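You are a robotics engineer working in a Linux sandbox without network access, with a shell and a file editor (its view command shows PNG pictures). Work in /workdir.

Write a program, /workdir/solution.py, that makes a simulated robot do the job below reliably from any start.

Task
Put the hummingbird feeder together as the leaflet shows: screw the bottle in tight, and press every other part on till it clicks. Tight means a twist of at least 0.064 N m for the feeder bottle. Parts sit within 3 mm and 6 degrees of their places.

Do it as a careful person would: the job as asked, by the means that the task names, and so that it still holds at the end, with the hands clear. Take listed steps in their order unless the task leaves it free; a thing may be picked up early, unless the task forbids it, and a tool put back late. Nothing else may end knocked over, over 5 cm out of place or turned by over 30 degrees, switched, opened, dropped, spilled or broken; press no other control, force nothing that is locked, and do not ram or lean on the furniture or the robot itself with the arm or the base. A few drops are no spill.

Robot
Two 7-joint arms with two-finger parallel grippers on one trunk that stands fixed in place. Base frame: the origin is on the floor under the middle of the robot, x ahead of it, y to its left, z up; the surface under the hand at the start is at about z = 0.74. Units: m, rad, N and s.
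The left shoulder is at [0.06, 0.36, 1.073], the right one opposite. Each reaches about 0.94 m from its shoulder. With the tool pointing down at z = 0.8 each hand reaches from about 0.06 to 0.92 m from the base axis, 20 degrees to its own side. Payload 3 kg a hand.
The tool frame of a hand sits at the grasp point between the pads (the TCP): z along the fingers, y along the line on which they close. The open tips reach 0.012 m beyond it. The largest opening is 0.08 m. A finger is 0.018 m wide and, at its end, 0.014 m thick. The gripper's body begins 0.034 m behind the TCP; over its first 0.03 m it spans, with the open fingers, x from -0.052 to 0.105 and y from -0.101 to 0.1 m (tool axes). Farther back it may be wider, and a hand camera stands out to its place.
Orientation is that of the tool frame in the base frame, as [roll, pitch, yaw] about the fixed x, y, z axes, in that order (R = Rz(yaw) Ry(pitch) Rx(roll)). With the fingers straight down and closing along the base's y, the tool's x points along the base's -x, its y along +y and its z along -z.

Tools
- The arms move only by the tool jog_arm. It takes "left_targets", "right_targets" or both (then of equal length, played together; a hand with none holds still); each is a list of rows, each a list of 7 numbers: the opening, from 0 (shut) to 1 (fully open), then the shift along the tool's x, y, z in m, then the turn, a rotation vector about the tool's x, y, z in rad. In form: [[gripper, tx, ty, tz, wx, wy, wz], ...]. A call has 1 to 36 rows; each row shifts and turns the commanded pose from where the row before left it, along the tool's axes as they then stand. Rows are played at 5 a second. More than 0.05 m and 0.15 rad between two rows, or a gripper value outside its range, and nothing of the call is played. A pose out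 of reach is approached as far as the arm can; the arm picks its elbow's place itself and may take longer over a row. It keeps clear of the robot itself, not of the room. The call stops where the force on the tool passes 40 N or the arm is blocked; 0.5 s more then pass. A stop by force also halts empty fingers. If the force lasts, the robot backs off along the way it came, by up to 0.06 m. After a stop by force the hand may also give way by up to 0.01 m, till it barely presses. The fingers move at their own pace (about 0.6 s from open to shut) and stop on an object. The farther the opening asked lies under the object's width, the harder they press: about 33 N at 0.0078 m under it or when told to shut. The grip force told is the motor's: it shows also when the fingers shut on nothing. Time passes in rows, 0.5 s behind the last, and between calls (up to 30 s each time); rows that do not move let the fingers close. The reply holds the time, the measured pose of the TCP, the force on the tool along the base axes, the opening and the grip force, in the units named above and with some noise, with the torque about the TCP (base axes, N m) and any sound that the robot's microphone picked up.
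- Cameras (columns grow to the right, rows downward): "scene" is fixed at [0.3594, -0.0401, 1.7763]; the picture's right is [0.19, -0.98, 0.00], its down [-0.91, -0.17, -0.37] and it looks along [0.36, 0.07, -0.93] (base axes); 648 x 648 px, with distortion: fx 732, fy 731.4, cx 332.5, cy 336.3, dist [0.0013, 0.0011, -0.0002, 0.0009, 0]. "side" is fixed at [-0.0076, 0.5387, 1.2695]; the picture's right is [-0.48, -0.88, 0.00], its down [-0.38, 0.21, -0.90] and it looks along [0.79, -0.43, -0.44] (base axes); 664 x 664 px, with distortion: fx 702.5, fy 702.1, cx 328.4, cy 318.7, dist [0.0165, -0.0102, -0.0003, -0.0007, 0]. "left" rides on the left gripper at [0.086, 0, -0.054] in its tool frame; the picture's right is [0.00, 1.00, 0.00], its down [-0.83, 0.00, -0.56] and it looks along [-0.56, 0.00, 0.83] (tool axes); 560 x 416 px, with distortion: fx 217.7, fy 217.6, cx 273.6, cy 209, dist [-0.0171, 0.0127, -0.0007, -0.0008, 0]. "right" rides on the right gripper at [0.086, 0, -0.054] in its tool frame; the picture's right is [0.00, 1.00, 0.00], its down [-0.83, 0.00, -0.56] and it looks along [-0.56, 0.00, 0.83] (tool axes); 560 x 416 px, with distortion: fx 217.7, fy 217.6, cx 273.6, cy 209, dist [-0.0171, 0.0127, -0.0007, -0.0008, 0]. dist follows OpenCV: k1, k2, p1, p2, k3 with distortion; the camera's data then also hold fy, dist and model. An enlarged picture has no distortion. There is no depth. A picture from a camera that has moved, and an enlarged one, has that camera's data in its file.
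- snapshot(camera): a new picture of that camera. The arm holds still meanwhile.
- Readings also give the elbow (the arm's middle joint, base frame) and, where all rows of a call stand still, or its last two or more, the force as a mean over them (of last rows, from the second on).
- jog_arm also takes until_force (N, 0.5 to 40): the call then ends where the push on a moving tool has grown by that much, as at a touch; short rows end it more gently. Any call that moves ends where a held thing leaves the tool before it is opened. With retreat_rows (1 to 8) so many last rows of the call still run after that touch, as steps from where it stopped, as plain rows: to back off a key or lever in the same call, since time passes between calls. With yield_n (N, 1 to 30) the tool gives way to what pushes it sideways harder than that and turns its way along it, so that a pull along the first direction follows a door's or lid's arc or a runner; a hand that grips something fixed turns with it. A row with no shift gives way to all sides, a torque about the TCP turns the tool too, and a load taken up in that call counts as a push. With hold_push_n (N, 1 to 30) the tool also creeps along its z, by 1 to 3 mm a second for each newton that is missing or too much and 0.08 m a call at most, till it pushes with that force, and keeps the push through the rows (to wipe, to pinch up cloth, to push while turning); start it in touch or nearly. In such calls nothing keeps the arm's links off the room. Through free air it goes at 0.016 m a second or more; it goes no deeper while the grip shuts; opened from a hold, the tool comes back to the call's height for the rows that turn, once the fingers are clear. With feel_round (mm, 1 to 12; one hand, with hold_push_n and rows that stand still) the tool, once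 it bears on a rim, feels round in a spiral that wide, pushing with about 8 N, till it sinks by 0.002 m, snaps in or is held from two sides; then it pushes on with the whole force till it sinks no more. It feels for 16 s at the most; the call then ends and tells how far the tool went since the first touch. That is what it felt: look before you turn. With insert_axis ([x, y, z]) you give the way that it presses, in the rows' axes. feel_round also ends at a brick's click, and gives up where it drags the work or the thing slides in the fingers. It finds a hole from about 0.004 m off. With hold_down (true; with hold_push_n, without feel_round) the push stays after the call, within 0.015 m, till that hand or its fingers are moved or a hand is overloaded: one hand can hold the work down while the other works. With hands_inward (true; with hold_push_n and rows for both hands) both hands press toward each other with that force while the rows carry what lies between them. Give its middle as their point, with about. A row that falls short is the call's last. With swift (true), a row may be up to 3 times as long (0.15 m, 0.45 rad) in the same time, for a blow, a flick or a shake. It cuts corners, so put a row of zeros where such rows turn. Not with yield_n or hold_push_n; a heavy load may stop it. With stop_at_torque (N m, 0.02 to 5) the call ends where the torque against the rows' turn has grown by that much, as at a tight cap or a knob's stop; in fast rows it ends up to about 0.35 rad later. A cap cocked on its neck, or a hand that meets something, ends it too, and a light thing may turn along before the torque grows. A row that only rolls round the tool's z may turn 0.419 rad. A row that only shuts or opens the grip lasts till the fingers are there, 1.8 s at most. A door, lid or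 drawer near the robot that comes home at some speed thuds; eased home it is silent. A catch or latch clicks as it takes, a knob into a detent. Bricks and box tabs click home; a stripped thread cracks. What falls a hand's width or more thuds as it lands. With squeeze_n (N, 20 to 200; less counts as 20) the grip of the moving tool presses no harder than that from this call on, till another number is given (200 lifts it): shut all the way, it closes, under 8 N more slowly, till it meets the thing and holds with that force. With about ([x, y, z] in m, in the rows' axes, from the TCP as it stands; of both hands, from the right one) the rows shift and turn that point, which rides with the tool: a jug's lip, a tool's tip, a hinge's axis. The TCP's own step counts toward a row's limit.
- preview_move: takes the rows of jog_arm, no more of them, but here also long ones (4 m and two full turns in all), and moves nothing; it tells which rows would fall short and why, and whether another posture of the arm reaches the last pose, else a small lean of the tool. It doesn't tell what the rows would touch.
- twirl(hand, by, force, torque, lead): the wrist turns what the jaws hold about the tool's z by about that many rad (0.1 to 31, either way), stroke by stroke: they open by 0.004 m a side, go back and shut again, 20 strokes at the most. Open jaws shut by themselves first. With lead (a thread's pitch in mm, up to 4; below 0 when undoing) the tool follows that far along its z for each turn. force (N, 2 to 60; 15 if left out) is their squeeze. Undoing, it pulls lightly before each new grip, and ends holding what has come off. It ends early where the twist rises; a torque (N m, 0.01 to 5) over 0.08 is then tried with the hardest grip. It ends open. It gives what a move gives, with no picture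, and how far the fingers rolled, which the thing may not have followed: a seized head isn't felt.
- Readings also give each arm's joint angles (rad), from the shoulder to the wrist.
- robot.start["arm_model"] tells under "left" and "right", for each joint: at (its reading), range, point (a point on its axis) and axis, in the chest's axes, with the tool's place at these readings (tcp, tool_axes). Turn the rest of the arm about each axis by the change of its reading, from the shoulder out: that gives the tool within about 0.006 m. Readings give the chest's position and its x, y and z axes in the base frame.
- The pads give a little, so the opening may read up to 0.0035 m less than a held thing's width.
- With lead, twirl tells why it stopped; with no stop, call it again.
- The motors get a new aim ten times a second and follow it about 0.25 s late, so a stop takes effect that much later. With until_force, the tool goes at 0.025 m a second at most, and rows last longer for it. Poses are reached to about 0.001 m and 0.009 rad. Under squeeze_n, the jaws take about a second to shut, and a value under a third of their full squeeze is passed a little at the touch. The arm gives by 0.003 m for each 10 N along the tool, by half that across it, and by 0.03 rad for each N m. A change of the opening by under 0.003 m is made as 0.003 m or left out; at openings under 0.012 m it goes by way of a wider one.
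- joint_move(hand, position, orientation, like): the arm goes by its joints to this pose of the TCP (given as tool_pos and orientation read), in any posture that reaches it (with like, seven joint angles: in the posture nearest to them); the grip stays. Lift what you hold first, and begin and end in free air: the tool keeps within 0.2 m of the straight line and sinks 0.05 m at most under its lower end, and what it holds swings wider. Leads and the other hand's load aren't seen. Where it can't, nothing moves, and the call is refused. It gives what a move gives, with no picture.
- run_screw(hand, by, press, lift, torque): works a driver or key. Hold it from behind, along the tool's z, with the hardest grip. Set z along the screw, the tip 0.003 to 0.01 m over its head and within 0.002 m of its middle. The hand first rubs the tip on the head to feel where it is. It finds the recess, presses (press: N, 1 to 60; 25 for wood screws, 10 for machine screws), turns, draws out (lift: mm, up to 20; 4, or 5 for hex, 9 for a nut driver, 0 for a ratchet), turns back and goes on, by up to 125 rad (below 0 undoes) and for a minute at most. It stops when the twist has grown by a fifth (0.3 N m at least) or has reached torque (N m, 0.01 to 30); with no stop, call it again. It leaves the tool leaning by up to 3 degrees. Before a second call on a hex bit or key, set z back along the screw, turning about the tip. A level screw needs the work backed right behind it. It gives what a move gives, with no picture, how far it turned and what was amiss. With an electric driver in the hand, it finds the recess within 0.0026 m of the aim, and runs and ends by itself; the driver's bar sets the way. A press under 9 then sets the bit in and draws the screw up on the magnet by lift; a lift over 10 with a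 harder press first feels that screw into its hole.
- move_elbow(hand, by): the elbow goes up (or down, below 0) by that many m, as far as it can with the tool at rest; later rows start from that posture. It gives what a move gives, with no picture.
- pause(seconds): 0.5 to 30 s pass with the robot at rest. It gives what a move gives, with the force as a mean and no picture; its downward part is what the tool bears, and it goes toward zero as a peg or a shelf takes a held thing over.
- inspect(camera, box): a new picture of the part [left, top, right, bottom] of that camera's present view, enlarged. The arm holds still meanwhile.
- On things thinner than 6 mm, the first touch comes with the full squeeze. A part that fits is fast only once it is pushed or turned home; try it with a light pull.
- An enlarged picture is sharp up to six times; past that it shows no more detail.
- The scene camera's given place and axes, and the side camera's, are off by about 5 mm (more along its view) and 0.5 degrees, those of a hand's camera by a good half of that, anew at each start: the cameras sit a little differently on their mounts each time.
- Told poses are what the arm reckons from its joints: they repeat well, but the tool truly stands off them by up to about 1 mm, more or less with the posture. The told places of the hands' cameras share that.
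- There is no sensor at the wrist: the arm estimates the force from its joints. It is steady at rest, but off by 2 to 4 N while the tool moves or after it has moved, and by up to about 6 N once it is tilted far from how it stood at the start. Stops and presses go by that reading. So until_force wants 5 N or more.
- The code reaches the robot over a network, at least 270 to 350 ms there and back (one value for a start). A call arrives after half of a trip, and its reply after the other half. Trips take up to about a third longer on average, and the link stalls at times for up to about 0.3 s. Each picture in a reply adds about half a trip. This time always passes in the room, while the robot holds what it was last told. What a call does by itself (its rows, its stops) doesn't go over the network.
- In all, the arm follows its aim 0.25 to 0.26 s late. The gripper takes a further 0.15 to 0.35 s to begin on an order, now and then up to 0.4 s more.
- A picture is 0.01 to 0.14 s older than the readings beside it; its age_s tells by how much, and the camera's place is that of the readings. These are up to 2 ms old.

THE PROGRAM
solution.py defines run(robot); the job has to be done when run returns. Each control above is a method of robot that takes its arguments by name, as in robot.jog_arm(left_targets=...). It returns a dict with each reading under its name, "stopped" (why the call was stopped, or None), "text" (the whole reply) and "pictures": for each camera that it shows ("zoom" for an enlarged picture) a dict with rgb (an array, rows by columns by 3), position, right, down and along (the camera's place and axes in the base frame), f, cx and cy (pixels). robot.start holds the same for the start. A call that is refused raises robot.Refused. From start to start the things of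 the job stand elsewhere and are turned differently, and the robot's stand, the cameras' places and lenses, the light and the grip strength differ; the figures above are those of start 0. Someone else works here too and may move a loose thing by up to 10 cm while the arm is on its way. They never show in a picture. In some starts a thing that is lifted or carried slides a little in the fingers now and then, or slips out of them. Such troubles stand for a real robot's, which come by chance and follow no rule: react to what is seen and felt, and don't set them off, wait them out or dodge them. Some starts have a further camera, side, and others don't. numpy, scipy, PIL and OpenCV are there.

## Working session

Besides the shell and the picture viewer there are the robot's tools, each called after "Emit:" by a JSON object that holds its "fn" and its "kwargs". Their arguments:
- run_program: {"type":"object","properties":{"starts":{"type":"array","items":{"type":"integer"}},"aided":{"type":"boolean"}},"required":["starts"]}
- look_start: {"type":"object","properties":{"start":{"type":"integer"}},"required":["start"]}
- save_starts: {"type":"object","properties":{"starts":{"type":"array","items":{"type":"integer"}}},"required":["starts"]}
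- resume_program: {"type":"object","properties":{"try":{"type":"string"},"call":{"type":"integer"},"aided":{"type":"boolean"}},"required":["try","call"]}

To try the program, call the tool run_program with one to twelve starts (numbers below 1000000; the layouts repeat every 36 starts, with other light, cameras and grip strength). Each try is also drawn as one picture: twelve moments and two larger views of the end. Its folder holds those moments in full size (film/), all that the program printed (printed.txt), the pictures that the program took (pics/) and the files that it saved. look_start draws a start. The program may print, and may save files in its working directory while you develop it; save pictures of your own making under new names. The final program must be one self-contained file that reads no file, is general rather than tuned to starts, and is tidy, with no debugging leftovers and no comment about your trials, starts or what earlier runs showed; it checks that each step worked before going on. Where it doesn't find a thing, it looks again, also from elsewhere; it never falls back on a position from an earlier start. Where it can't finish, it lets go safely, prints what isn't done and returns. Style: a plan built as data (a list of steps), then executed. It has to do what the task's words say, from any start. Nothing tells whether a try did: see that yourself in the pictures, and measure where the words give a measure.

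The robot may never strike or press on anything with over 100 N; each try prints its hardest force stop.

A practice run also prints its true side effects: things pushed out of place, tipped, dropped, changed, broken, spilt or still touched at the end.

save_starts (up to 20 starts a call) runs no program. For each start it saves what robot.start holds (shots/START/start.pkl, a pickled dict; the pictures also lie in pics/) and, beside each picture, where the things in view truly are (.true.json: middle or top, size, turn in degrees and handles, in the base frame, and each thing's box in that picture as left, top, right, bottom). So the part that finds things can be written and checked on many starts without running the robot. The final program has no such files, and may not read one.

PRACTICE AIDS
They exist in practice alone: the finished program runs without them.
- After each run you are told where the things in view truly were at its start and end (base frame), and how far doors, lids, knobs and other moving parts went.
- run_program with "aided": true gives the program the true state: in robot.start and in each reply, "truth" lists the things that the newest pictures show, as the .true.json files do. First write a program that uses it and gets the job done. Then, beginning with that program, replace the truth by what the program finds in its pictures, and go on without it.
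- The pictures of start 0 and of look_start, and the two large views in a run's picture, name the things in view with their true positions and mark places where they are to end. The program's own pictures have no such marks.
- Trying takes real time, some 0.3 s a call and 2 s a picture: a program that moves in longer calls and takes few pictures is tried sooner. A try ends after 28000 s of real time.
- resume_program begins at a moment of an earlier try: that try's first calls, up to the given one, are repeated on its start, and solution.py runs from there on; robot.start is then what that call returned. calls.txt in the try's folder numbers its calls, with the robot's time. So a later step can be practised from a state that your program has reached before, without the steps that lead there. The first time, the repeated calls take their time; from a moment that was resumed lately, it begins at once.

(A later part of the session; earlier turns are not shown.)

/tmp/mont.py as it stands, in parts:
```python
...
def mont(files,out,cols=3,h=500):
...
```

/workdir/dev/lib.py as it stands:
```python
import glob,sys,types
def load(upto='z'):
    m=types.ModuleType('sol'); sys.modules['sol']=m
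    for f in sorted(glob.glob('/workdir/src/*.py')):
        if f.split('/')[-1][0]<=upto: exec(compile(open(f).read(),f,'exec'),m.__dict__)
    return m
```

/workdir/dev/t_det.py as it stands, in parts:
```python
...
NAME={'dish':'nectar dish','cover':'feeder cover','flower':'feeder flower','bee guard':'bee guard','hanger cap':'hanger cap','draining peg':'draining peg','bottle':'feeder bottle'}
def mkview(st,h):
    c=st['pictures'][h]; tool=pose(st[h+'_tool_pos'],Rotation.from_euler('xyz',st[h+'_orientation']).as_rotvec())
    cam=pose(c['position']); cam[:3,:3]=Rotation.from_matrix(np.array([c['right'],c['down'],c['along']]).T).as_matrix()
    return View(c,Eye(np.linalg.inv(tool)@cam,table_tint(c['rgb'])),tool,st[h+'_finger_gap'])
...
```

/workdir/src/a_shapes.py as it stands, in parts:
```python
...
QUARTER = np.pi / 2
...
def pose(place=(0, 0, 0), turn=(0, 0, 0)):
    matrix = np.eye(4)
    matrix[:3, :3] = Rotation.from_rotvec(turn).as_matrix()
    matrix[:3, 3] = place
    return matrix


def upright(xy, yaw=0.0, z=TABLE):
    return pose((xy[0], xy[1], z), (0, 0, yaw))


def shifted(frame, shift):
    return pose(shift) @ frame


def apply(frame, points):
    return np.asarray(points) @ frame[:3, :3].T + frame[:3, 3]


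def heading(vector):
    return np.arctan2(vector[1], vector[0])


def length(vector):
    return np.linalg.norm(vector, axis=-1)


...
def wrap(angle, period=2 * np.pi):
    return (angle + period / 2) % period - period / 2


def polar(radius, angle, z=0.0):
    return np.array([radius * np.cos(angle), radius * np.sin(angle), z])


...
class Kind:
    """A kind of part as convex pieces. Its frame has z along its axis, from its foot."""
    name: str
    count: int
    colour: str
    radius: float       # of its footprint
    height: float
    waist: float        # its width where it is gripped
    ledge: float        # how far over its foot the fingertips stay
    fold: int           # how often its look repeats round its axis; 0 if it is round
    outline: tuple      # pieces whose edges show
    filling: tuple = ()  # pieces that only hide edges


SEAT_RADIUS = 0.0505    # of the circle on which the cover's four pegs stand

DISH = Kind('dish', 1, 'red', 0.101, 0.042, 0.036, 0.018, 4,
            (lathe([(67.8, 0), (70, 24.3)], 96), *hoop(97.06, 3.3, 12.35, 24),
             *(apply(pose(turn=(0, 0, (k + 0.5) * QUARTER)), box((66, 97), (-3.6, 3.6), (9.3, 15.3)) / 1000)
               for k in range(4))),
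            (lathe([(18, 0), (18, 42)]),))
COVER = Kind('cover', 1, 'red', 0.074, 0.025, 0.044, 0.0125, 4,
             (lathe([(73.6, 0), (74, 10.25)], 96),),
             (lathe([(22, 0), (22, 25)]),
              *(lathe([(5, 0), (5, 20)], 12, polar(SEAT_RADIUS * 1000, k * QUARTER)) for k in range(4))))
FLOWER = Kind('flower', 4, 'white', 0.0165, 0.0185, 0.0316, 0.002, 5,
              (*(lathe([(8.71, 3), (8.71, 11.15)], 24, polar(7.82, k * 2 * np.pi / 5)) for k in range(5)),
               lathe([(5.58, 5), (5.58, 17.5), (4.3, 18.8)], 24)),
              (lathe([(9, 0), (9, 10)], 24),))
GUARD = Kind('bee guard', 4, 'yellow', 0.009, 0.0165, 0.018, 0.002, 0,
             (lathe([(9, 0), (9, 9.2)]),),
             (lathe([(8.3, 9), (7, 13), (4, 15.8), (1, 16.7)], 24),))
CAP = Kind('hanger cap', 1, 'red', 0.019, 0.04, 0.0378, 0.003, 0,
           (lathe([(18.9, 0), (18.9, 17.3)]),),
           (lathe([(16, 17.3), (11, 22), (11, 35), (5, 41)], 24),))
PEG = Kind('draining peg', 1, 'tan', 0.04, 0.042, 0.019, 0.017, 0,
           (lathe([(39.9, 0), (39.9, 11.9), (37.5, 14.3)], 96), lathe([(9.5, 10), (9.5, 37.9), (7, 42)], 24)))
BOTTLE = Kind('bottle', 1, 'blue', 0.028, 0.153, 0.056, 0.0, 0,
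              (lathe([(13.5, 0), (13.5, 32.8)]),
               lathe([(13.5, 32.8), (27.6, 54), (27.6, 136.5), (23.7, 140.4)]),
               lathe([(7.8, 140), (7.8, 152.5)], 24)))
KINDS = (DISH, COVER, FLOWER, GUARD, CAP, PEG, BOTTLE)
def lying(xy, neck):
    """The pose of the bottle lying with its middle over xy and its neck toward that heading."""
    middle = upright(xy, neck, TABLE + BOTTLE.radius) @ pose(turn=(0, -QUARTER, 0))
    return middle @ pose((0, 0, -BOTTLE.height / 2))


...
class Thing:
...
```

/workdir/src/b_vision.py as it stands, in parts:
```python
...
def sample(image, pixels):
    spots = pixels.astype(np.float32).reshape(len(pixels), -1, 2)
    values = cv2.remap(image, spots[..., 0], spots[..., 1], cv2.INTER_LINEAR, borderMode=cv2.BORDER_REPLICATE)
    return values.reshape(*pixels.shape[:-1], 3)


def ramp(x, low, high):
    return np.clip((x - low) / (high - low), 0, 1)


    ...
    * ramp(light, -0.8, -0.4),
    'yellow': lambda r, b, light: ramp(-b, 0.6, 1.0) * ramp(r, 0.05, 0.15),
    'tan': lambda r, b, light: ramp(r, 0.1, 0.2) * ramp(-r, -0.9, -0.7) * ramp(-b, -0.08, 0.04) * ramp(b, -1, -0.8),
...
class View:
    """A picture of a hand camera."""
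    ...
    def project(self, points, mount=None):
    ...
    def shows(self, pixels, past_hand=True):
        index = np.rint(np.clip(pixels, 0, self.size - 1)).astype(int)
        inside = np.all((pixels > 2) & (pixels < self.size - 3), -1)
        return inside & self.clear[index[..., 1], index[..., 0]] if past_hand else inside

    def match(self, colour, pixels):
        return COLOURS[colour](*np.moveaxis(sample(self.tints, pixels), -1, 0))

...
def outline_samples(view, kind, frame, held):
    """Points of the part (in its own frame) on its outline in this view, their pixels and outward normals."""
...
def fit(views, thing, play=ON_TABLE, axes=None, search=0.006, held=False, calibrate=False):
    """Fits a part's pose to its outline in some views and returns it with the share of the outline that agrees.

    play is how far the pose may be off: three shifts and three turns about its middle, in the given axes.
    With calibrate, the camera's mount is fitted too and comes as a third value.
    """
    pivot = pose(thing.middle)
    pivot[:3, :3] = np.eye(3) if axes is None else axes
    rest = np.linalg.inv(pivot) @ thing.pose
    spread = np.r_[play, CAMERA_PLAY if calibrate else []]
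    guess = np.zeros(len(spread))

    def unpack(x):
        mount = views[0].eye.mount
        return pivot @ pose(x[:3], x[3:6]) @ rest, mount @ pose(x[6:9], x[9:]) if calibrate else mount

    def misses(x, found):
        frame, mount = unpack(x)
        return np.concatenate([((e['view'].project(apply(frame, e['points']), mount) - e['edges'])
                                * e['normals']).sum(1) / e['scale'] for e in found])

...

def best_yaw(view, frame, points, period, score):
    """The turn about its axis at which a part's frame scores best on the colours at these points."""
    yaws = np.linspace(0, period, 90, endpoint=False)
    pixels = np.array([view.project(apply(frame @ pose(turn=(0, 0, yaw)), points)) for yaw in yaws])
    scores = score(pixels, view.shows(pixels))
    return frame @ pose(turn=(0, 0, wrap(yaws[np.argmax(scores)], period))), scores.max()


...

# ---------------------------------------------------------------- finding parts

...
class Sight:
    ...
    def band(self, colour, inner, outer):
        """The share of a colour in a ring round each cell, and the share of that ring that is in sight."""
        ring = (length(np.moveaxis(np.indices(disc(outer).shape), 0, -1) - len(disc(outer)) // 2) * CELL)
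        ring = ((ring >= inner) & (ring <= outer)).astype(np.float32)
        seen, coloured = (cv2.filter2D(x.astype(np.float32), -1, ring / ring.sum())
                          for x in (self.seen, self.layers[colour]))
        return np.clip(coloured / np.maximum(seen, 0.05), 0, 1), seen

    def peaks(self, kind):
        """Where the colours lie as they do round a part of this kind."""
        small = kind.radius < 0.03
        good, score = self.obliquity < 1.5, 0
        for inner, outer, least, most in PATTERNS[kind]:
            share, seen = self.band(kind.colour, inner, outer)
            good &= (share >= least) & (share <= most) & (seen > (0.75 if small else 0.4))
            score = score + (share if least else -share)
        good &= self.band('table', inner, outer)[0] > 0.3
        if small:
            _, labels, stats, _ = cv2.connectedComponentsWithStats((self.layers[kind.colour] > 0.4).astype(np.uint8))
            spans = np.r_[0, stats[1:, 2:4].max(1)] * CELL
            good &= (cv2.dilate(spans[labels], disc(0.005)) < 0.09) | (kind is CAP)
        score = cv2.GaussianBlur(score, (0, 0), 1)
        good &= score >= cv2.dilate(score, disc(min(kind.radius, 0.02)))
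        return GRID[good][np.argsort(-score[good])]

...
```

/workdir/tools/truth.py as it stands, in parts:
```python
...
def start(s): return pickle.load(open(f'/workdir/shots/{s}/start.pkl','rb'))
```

View /tmp/a.png

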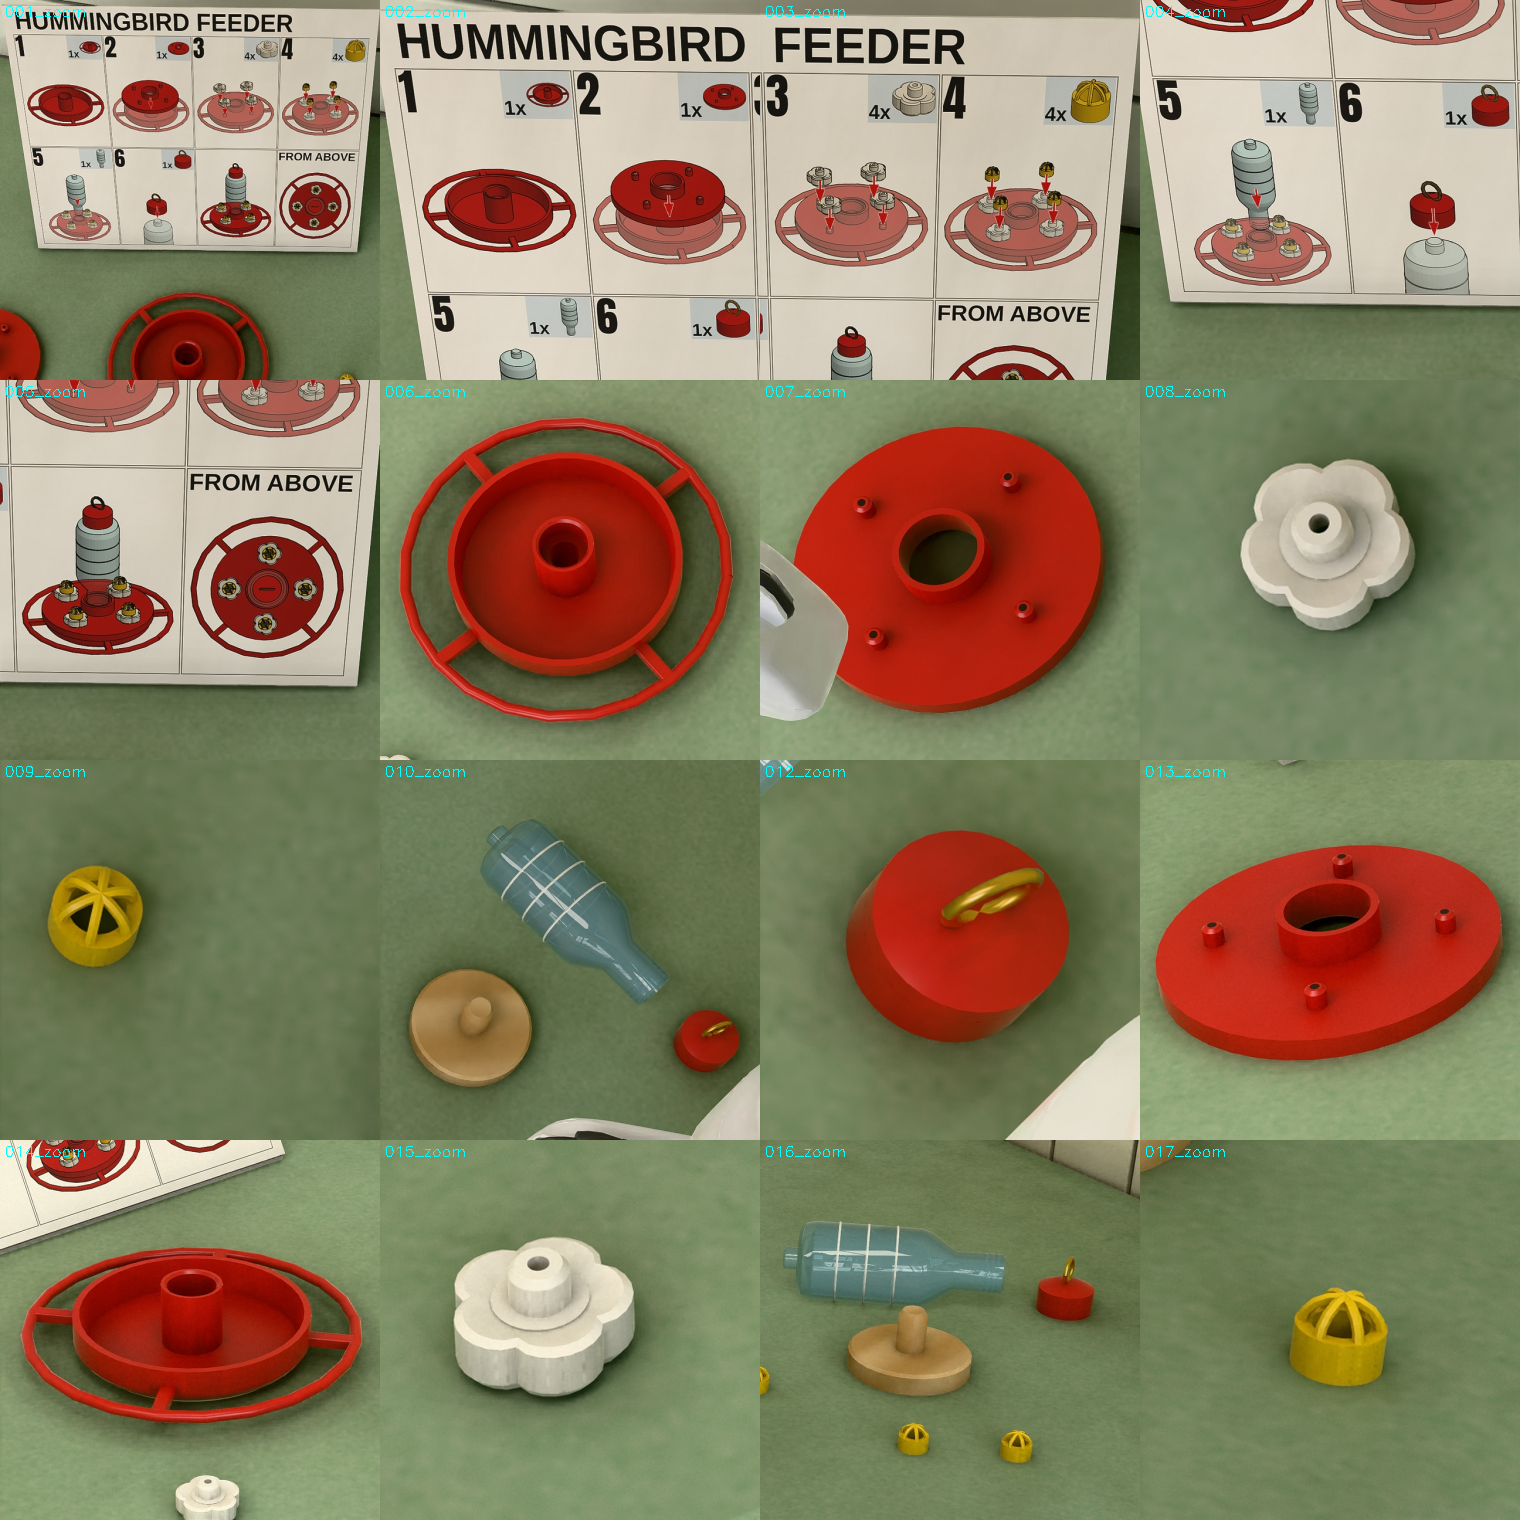

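```bash
cd /workdir && python3 - <<'E'
s=open('src/a_shapes.py').read()
s=s.replace("DISH = Kind('dish', 1, 'red', 0.101, 0.042, 0.036, 0.018, 4,","DISH = Kind('dish', 1, 'red', 0.101, 0.042, 0.036, 0.018, 4,")
s=s.replace("0.0165, 0.018, 0.002, 0,","0.0165, 0.018, 0.002, 6,").replace("0.04, 0.0378, 0.003, 0,","0.04, 0.0378, 0.003, 2,")
s=s.replace("0.019, 0.017, 0,","0.019, 0.017, 1,").replace("0.056, 0.0, 0,","0.056, 0.0, 1,")
s=s.replace("# how often its look repeats round its axis; 0 if it is round","# how often its look repeats round its axis")
s=s.replace("""    filling: tuple = ()  # pieces that only hide edges
""","""    filling: tuple = ()  # pieces that only hide edges

    @property
    def period(self):
        return 2 * np.pi / self.fold
""")
open('src/a_shapes.py','w').write(s)
s=open('src/b_vision.py').read()
s=s.replace("ramp(-b, 0.6, 1.0) * ramp(r, 0.05, 0.15)","ramp(-b, 0.6, 1.0) * ramp(r, 0.05, 0.15) * ramp(-r, -1, -0.8)")
s=s.replace("""    def unpack(x):
        mount = views[0].eye.mount
        return pivot @ pose(x[:3], x[3:6]) @ rest, mount""","""    no_spin = np.eye(3) - np.outer(rest[:3, 2], rest[:3, 2]) * (thing.kind not in (DISH, FLOWER))

    def unpack(x):
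        mount = views[0].eye.mount
        return pivot @ pose(x[:3], no_spin @ x[3:6]) @ rest, mount""").replace("len(spread))\n\n    no_spin","len(spread))\n    no_spin")
a=s.index("def best_yaw"); b=s.index("# ---------------------------------------------------------------- finding parts")
s=s[:a]+'''MARKS = {               # the points of a part that tell how it is turned: spokes, peg holes, ribs and ring
    DISH: [polar(r, (k + 0.5) * QUARTER + a, 0.013) for k in range(4) for r in (0.08, 0.084, 0.088)
           for a in (-0.04, 0, 0.04)],
    COVER: [polar(SEAT_RADIUS, k * QUARTER, 0.019) + polar(0.0028 * (j > 0), j * np.pi / 4)
            for k in range(4) for j in range(9)],
    GUARD: [polar(0.008 * np.cos(a), k * np.pi / 3, 0.0085 + 0.008 * np.sin(a)) for k in range(6)
            for a in (0.5, 0.7, 0.9, 1.1)],
    CAP: [(0.0083 * np.cos(a), 0, 0.0305 + 0.0083 * np.sin(a)) for a in np.linspace(-0.8, np.pi + 0.8, 20)],
}


def turn_to_marks(view, kind, frame):
    """Turns a part's frame about its axis till its marks lie where the picture has them."""
    if kind not in MARKS:
        return frame
    turned = [frame @ pose(turn=(0, 0, yaw)) for yaw in np.linspace(-0.5, 0.5, 120) * kind.period]
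    pixels = view.project(np.array([apply(option, MARKS[kind]) for option in turned]))
    seen = view.shows(pixels)
    score = np.log(sample(view.rgb, pixels)[..., 0] + 8)
    if kind is COVER:
        score = score.reshape(len(turned), 4, -1)
        score = np.clip(np.sort(score[..., 1:], -1)[..., 1] - score[..., 0], -0.1, 0.6)
        seen = seen.reshape(len(turned), 4, -1).all(-1)
    elif kind is not GUARD:
        score = view.match('red' if kind is DISH else 'yellow', pixels)
    return turned[np.argmax((score * seen).sum(1) / np.maximum(seen.sum(1), seen.shape[1] / 3))]


def measure(view, thing, search=0.006):
    """The pose of a part that lies about where it is thought to, and how well that fits the picture."""
    kind, starts = thing.kind, [thing.pose]
    if kind is FLOWER:
        starts = [thing.pose @ pose(turn=(0, 0, k * kind.period / 3)) for k in (0, -1, 1)]
    if kind is DISH:
        starts = [turn_to_marks(view, kind, thing.pose)]
    frame, support = max((fit([view], Thing(kind, start), search=search) for start in starts),
                         key=lambda result: result[1])
    return frame if kind is DISH else turn_to_marks(view, kind, frame), support


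'''+s[b:]
s=s.replace("""        good &= self.band('table', inner, outer)[0] > 0.3
""","""        good &= self.band('table', inner, outer)[0] > 0.3
        if kind is GUARD:
            good &= self.band('red', 0, 0.02)[0] < 0.15
""")
open('src/b_vision.py','w').write(s)
E
cat > dev/t_fit.py <<'E'
import sys,pickle; sys.path[:0]=['/workdir/dev']
from t_det import *
K={NAME[k.name]:k for k in KINDS}
for s in (24,16,20):
    D=pickle.load(open(f'/workdir/runs/012_start{s}/data.pkl','rb')); st=start(s)
    eyes={h:mkview(st,h).eye for h in('left','right')}
    def V(d):
        T=pose(d['p']); T[:3,:3]=d['R']; return View(d['pic'],eyes[d['hand']],T,d['gap'])
    def thing(d):
        t=min((t for t in d['truth'] if t['name']==d['tag']),key=lambda t:length(t['centre']-d['centre'])); k=K[d['tag']]
        return Thing(k,lying(t['centre'],np.radians(t['yaw'])) if k is BOTTLE else upright(t['centre'],np.radians(t['yaw'])))
    for h in eyes:
        for tag in ('feeder flower','bee guard','hanger cap','draining peg','nectar dish','feeder cover')[::-1]:
          for wide in (True,False):
            ds=[d for d in D if d['hand']==h and d['tag']==tag and ('dist' in d['pic'])==wide]
            if not ds: continue
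            t=thing(ds[0]); f,sup,m=fit([V(d) for d in ds],t,calibrate=True,search=.008); e=np.linalg.inv(eyes[h].mount)@m
            print(s,h,f'{tag:14}',wide,f'{sup:.2f}',(e[:3,3]*1e3).round(1),(Rotation.from_matrix(e[:3,:3]).as_rotvec()*1e3).round(1),((f-t.pose)[:3,3]*1e3).round(1))
            best=m
        eyes[h].mount=best
    out={}
    for d in D:
        if d['tag']=='survey': continue
        t=thing(d); g=Thing(t.kind,shifted(t.pose@pose(turn=(0,0,.5*t.kind.period*np.random.uniform(-1,1))),(.002,-.002,0))); f,sup=measure(V(d),g); n=Thing(t.kind,f)
        dy=wrap(n.yaw-t.yaw,t.kind.period) if t.kind is not BOTTLE else wrap(heading(f[:,2])-heading(t.pose[:,2]))
        out.setdefault((d['tag'],d['hand'],'dist' in d['pic']),[]).append(f'({(n.xy-t.xy)[0]*1e3:.1f},{(n.xy-t.xy)[1]*1e3:.1f},{np.degrees(dy):.0f}°,{sup:.2f})')
    for k,v in out.items(): print('  ',k,*v)
E
python3 dev/t_fit.py
```

```text
24 left feeder cover   True 0.94 [ 1.5 -2.4  5.7] [-3.6  1.3  5.3] [-0.1  0.8  0. ]
24 left feeder cover   False 0.93 [ 1.3 -2.2  5.9] [-1.9  1.5  5.4] [-0.1  0.7  0.1]
24 left feeder flower  True 0.93 [ 0.4 -4.3  5.9] [-10.7   7.1   1.8] [-0.1  0.   0. ]
24 left feeder flower  False 0.96 [-1.6 -3.6  6.1] [-7.1 16.6  3.1] [-0.  -0.2  0. ]
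24 right nectar dish    True 0.95 [ 0.7  0.4 -0.8] [-1.7  4.   6.2] [0.1 0.2 0. ]
24 right nectar dish    False 0.95 [ 0.8  0.6 -0.8] [-0.1  3.3  6.4] [0.1 0.2 0. ]
24 right draining peg   True 0.95 [ 0.5  0.8 -1.1] [0.7 4.6 8.1] [-0.5  0.4  0. ]
24 right draining peg   False 1.00 [-0.2  0.5 -0.3] [ 0.4  7.8 10.7] [-0.2  0.4  0. ]
24 right hanger cap     True 0.97 [ 2.4  0.8 -1.6] [ 0.1 -5.1  5.2] [ 0.  -0.4 -0. ]
24 right hanger cap     False 0.83 [ 3.   1.3 -1.2] [ 4.4 -9.3  4.8] [ 0.  -0.3 -0. ]
24 right bee guard      True 1.00 [ 1.9  2.1 -1.5] [ 6.5 -1.7  4.2] [ 0.2  0.6 -0. ]
24 right bee guard      False 0.89 [ 2.   1.6 -0.6] [ 6.2 -4.1  5.6] [ 0.1  0.6 -0. ]
   ('feeder cover', 'left', True) (-0.6,0.7,-0°,1.00) (-0.2,0.9,-0°,1.00) (-0.3,0.3,-0°,1.00) (0.2,0.7,-0°,0.75) (-0.7,0.8,0°,1.00)
   ('feeder cover', 'left', False) (-0.4,0.6,-0°,1.00) (-0.1,0.7,-0°,0.94) (-0.2,0.3,0°,1.00) (0.1,0.4,-1°,0.71) (-0.6,0.8,-1°,1.00)
   ('feeder flower', 'left', True) (0.7,-0.4,-1°,1.00) (-0.6,-0.1,-0°,0.99) (-0.2,-0.4,0°,1.00) (0.1,0.4,-1°,0.72) (-0.3,-0.4,-1°,0.97)
   ('feeder flower', 'left', False) (0.4,0.0,-0°,1.00) (-0.1,0.1,-0°,1.00) (0.0,-0.2,-0°,0.99) (-0.2,-0.4,-0°,0.87) (-0.7,-0.3,-0°,0.99)
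   ('nectar dish', 'right', True) (-0.1,0.3,0°,0.99) (-0.4,0.3,0°,0.98) (-0.2,-0.3,0°,0.99) (0.4,-0.1,1°,0.85) (-0.0,-0.3,0°,0.90)
   ('nectar dish', 'right', False) (0.1,0.4,0°,1.00) (-0.4,0.2,0°,0.99) (-0.1,-0.2,0°,0.98) (0.2,-0.0,1°,0.85) (0.1,-0.2,0°,0.91)
   ('bee guard', 'right', True) (-0.1,0.4,0°,1.00) (-0.3,1.0,1°,1.00) (-0.0,0.4,0°,1.00) (0.5,-0.1,-1°,0.98) (-0.3,0.3,-0°,0.95)
   ('bee guard', 'right', False) (0.2,0.6,-0°,1.00) (0.0,0.5,0°,1.00) (0.1,0.6,-0°,0.63) (0.0,0.6,-3°,0.86) (0.3,0.6,-5°,0.99)
   ('hanger cap', 'right', True) (0.0,-0.7,4°,0.96) (-0.1,0.0,5°,1.00) (-0.1,-0.5,4°,0.93) (0.1,-0.6,6°,0.94) (-0.4,-0.5,4°,1.00)
   ('hanger cap', 'right', False) (0.2,-0.6,-10°,0.80) (0.1,-0.2,-4°,0.98) (0.1,-0.3,4°,0.71) (-0.1,-0.3,-4°,0.78) (0.3,-0.3,7°,1.00)
   ('draining peg', 'right', True) (0.1,0.5,-128°,0.96) (-0.7,0.2,-29°,0.97) (-1.0,-0.1,-134°,1.00) (-0.4,0.0,-84°,0.86) (0.1,0.0,155°,0.99)
   ('draining peg', 'right', False) (-0.1,0.6,-81°,1.00) (-0.4,0.4,116°,1.00) (-0.7,-0.1,-55°,0.99) (-0.2,0.3,-148°,1.00) (-0.1,0.2,167°,1.00)
   ('feeder bottle', 'right', True) (-0.8,0.3,-0°,0.65) (-1.5,0.7,-0°,0.77) (-0.4,-0.0,-0°,0.72) (0.1,1.3,-1°,0.70) (-0.3,0.1,-0°,0.55)
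   ('feeder bottle', 'right', False) (-0.2,0.3,-1°,0.51) (-1.0,0.0,0°,0.41) (-0.5,0.2,-0°,0.62) (0.2,1.1,-1°,0.50) (0.2,0.5,-0°,0.39)
16 left feeder flower  True 0.92 [-1.1  2.3  0.6] [ 5.4 -1.4  0.2] [-0.2  0.  -0. ]
16 left feeder flower  False 0.91 [-1.2  2.2  0.8] [ 4.6 -2.2  0.1] [ 0.1 -0.1  0. ]
16 right nectar dish    True 0.94 [ 0.  -0.4  2.5] [-5.1  1.5 -4.1] [0.2 0.  0. ]
16 right nectar dish    False 0.96 [ 0.3 -0.   2.5] [-2.5 -0.2 -4. ] [0.2 0.  0. ]
16 right draining peg   True 0.96 [-1.  -0.5  2.5] [-3.7  5.7 -1.4] [-0.1 -0.   0. ]
16 right draining peg   False 0.92 [-1.6 -0.2  3. ] [-1.6  8.1  0.5] [ 0.1 -0.   0. ]
16 right hanger cap     True 0.98 [1.  1.2 2. ] [ 3.5 -3.1 -2.9] [-0.2 -0.4 -0. ]
16 right hanger cap     False 0.95 [1.7 1.6 2.4] [ 7.1 -8.6 -3.4] [-0.1 -0.4 -0. ]
16 right bee guard      True 0.98 [0.9 1.7 2.2] [ 6.3 -2.4  0. ] [ 0.2 -0.6  0. ]
16 right bee guard      False 0.96 [1.9 1.1 2.1] [ 4.8 -9.5 -1.8] [ 0.1 -0.7  0. ]
16 right feeder flower  True 0.93 [0.5 0.3 2.3] [ 0.  -0.5  1.3] [-0.1 -0.   0. ]
16 right feeder flower  False 0.85 [0.4 0.  2.4] [-1.6 -1.   1. ] [ 0.1 -0.1 -0. ]
   ('feeder flower', 'left', True) (-0.0,-0.3,0°,0.99) (-0.3,-0.1,-0°,0.99) (-0.1,-0.2,0°,0.99) (-0.0,0.7,3°,0.78) (0.2,-0.3,1°,0.99)
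   ('feeder flower', 'left', False) (-0.0,-0.3,0°,1.00) (0.2,0.0,0°,1.00) (0.1,-0.1,0°,1.00) (-0.0,0.1,0°,0.73) (-0.2,-0.1,0°,0.81)
   ('nectar dish', 'right', True) (-0.1,-0.0,-0°,0.98) (0.2,0.3,-0°,0.99) (-0.2,0.5,-0°,0.98) (0.5,-0.2,-0°,0.89) (-0.1,-0.2,-1°,0.89)
   ('nectar dish', 'right', False) (0.1,0.1,-0°,0.99) (0.3,0.1,-0°,0.98) (-0.1,0.5,-0°,0.99) (0.3,-0.1,-0°,0.90) (0.0,-0.1,-0°,0.91)
   ('feeder flower', 'right', True) (-0.1,-0.2,-0°,1.00) (-0.2,-0.2,0°,0.99) (-0.1,-0.2,0°,0.99) (0.3,0.3,-1°,0.72) (-0.0,-0.1,1°,0.96)
   ('feeder flower', 'right', False) (-0.1,-0.1,-0°,0.90) (0.2,-0.2,-0°,1.00) (0.1,-0.1,-0°,1.00) (0.2,-0.1,-0°,0.57) (-0.3,-0.1,-1°,0.79)
   ('bee guard', 'right', True) (-0.0,-0.8,1°,1.00) (-0.1,-0.5,0°,0.94) (0.1,-0.7,2°,1.00) (0.5,-0.9,-1°,0.90) (0.6,-0.7,1°,1.00)
   ('bee guard', 'right', False) (0.0,-0.8,-0°,1.00) (0.2,-0.5,2°,1.00) (0.4,-0.5,4°,0.80) (0.0,-0.5,-2°,1.00) (0.3,-0.6,-2°,1.00)
   ('hanger cap', 'right', True) (-0.5,-0.6,6°,0.97) (-0.4,0.0,-5°,1.00) (-0.2,-0.2,6°,0.95) (-0.1,-0.6,-3°,0.99) (0.2,-0.7,-1°,1.00)
   ('hanger cap', 'right', False) (-0.3,-0.5,10°,1.00) (-0.0,-0.1,-12°,0.99) (0.0,0.0,-1°,0.82) (-0.2,-0.5,-10°,0.95) (0.2,-0.4,9°,1.00)
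   ('draining peg', 'right', True) (0.5,0.5,103°,0.99) (0.0,-0.2,69°,1.00) (-0.4,0.3,-123°,1.00) (0.0,0.8,-125°,0.85) (0.9,-0.2,-70°,0.99)
   ('draining peg', 'right', False) (0.1,0.6,-167°,1.00) (0.5,0.1,-150°,0.86) (-0.2,0.3,-117°,0.86) (-0.2,0.1,-75°,0.92) (-0.1,-0.1,18°,0.99)
   ('feeder bottle', 'right', True) (0.7,-0.3,-0°,0.76) (-0.3,-0.7,-1°,0.77) (-0.3,-0.1,-0°,0.78) (0.8,-1.2,0°,0.65) (0.3,-0.6,0°,0.75)
   ('feeder bottle', 'right', False) (0.6,-0.2,-0°,0.76) (0.1,-0.6,-0°,0.76) (0.0,-0.1,-0°,0.81) (1.0,0.0,-0°,0.37) (0.5,-0.5,0°,0.63)
20 left feeder cover   True 0.96 [ 0.9  2.6 -3.3] [-1.1 -3.9 -0.6] [-0.6 -0.  -0. ]
20 left feeder cover   False 0.93 [ 0.9  2.6 -3.2] [ 0.2 -4.6 -0.1] [-0.6 -0.1  0. ]
20 left feeder flower  True 0.93 [ 1.4  1.4 -2.7] [-4.6 -6.8 -1.9] [-0.3  0.1 -0. ]
20 left feeder flower  False 0.98 [ 2.5  1.9 -2.7] [ -2.  -14.5  -4.6] [-0.1 -0.  -0. ]
20 right nectar dish    True 0.94 [ 0.4 -1.3 -1.1] [-2.8 -2.   5.4] [ 0.1  0.3 -0. ]
20 right nectar dish    False 0.95 [ 0.5 -1.1 -1.1] [-0.6 -3.2  6.3] [ 0.1  0.3 -0. ]
20 right draining peg   True 0.99 [-0.2 -0.2 -1.1] [ 4.2 -0.   6.8] [ 0.2 -0.1  0. ]
20 right draining peg   False 0.97 [-0.2 -0.7 -0.7] [ 3.1 -0.6  7.7] [ 0.4 -0.1 -0. ]
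20 right hanger cap     True 0.96 [-1.7 -0.1 -2.3] [ 3.9  9.4 16. ] [ 0.9 -0.5 -0. ]
20 right hanger cap     False 0.83 [-2.3  0.4 -1.8] [ 7.6 11.4 14.1] [ 1.1 -0.5 -0. ]
20 right bee guard      True 0.98 [ 1.1  1.6 -2.2] [12.2 -5.   1.8] [ 1.  0. -0.]
20 right bee guard      False 0.92 [ 0.5  1.4 -1.8] [13.  -4.4  2.3] [ 1.  -0.1 -0. ]
   ('feeder cover', 'left', True) (-1.0,-0.5,-0°,1.00) (-0.7,0.1,0°,1.00) (-0.7,-0.8,0°,1.00) (0.0,0.5,0°,0.81) (-0.8,-0.6,0°,1.00)
   ('feeder cover', 'left', False) (-0.8,-0.4,-0°,1.00) (-0.6,-0.1,-0°,1.00) (-0.5,-0.8,-0°,1.00) (-0.1,0.5,0°,0.76) (-0.6,-0.5,-0°,1.00)
   ('feeder flower', 'left', True) (-0.1,-0.1,-1°,0.99) (-0.6,-0.0,-0°,0.97) (-0.4,-0.2,0°,0.99) (0.0,0.3,-0°,0.76) (-0.4,0.0,1°,0.98)
   ('feeder flower', 'left', False) (-0.2,-0.0,-0°,1.00) (-0.1,-0.1,-0°,1.00) (-0.1,0.0,-0°,1.00) (-0.0,-0.1,0°,0.91) (-0.5,0.1,-0°,1.00)
   ('nectar dish', 'right', True) (-0.7,0.1,-0°,0.98) (-0.3,0.8,-0°,0.97) (-1.2,-0.4,-0°,0.99) (0.8,-0.4,0°,0.85) (-0.3,-0.0,-0°,0.90)
   ('nectar dish', 'right', False) (-0.6,0.2,-0°,0.98) (-0.2,0.7,-0°,0.98) (-1.0,-0.3,-0°,0.99) (0.6,-0.3,-0°,0.85) (-0.1,0.2,-0°,0.92)
   ('bee guard', 'right', True) (0.9,-0.4,-0°,0.94) (0.5,0.4,-1°,0.98) (0.7,-0.4,0°,1.00) (1.4,-0.2,-1°,0.96) (1.4,-0.3,-2°,1.00)
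   ('bee guard', 'right', False) (0.9,-0.2,-1°,1.00) (1.0,0.2,-0°,0.97) (1.0,-0.1,0°,0.81) (0.9,0.0,-4°,0.86) (1.2,-0.2,-4°,1.00)
   ('hanger cap', 'right', True) (0.6,-0.7,-5°,0.94) (0.8,-0.1,-11°,1.00) (0.6,-2.0,-1°,0.96) (1.0,-0.2,0°,0.92) (0.6,-0.6,-7°,1.00)
   ('hanger cap', 'right', False) (0.9,-0.5,6°,0.88) (1.0,-0.1,9°,1.00) (1.2,-1.6,-2°,0.77) (0.8,-0.6,11°,0.71) (1.2,-0.3,-21°,0.93)
   ('draining peg', 'right', True) (0.3,0.0,163°,1.00) (-0.2,-0.1,-71°,1.00) (-0.7,-0.6,-96°,1.00) (0.4,-0.6,100°,0.97) (1.0,-0.1,7°,0.99)
   ('draining peg', 'right', False) (0.0,0.2,55°,1.00) (0.2,0.1,92°,0.97) (-0.4,-0.6,-125°,0.88) (0.5,-0.5,28°,1.00) (0.6,0.1,-42°,1.00)
   ('feeder bottle', 'right', True) (0.8,0.3,-1°,0.75) (0.3,-1.0,0°,0.72) (-0.4,-0.0,-0°,0.85) (1.6,-0.5,-1°,0.57) (0.3,0.2,-1°,0.70)
   ('feeder bottle', 'right', False) (0.8,-0.1,-0°,0.59) (0.1,-0.7,-0°,0.55) (-0.6,-0.3,0°,0.57) (1.6,-0.5,-1°,0.38) (0.7,-0.1,-0°,0.52)
```

```bash
cd /workdir && cat > /tmp/d.py <<'E'
import sys,pickle; sys.path[:0]=['/workdir/dev']
from t_det import *
K={NAME[k.name]:k for k in KINDS}; ims=[]; caps=[]
for s in (24,16,20):
    D=pickle.load(open(f'/workdir/runs/012_start{s}/data.pkl','rb')); st=start(s); eye=mkview(st,'right').eye
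    def V(d):
        T=pose(d['p']); T[:3,:3]=d['R']; return View(d['pic'],eye,T,d['gap'])
    def thing(d):
        t=min((t for t in d['truth'] if t['name']==d['tag']),key=lambda t:length(t['centre']-d['centre'])); k=K[d['tag']]
        return Thing(k,lying(t['centre'],np.radians(t['yaw'])) if k is BOTTLE else upright(t['centre'],np.radians(t['yaw'])))
    ds=[d for d in D if d['tag']=='nectar dish' and 'dist' in d['pic']]; eye.mount=fit([V(d) for d in ds],thing(ds[0]),calibrate=True)[2]
    for d in D:
        if d['tag']=='hanger cap':
            v=V(d); t=thing(d); caps.append((v,fit([v],t)[0]))
    for tag,sel in (('feeder bottle',(0,1)),('hanger cap',(4,))):
      for i in sel:
        d=[d for d in D if d['tag']==tag and 'dist' not in d['pic']][i]; v=V(d); t=thing(d); t.pose=fit([v],t)[0]
        im=d['pic']['rgb'][:,:,::-1].copy()
        P=outline_samples(v,t.kind,t.pose,False)[1] if tag=='feeder bottle' else v.project(apply(t.pose,MARKS[CAP]))
        for p in P: cv2.circle(im,tuple(np.rint(p*16).astype(int)),16,(255,0,255),-1,cv2.LINE_AA,4)
        ims.append(im)
mont(ims,'/tmp/a.png',3,450)
best=[]
for z in np.arange(.026,.034,.0005):
    for r in np.arange(.006,.0105,.0005):
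        P=np.array([(r*np.cos(a),0,z+r*np.sin(a)) for a in np.linspace(-.8,np.pi+.8,20)])
        best.append((np.mean([v.match('yellow',v.project(apply(f,P))).mean() for v,f in caps]),z,r))
print(sorted(best)[-4:])
v,f=caps[9]; print(sample(v.tints,v.project(apply(f,np.array([(best[-1][2]*0+sorted(best)[-1][2]*np.cos(a),0,sorted(best)[-1][1]+sorted(best)[-1][2]*np.sin(a)) for a in np.linspace(-.8,np.pi+.8,10)])))).round(2))
E
python3 /tmp/d.py
```

```text
[(np.float32(0.62963444), np.float64(0.030500000000000003), np.float64(0.008000000000000002)), (np.float32(0.6318312), np.float64(0.029500000000000002), np.float64(0.008500000000000002)), (np.float32(0.63504565), np.float64(0.030000000000000002), np.float64(0.008000000000000002)), (np.float32(0.63505614), np.float64(0.029500000000000002), np.float64(0.008000000000000002))]
[[ 1.94 -0.95 -0.87]
 [ 1.39 -1.45 -0.82]
 [ 0.3  -1.04 -0.19]
 [ 0.32 -1.27 -0.36]
 [ 0.36 -1.43 -0.31]
 [ 0.36 -1.37 -0.27]
 [ 0.33 -0.9  -0.71]
 [ 0.97 -1.8  -0.77]
 [ 0.39 -1.22 -0.28]
 [ 0.23 -0.19  0.2 ]]
```

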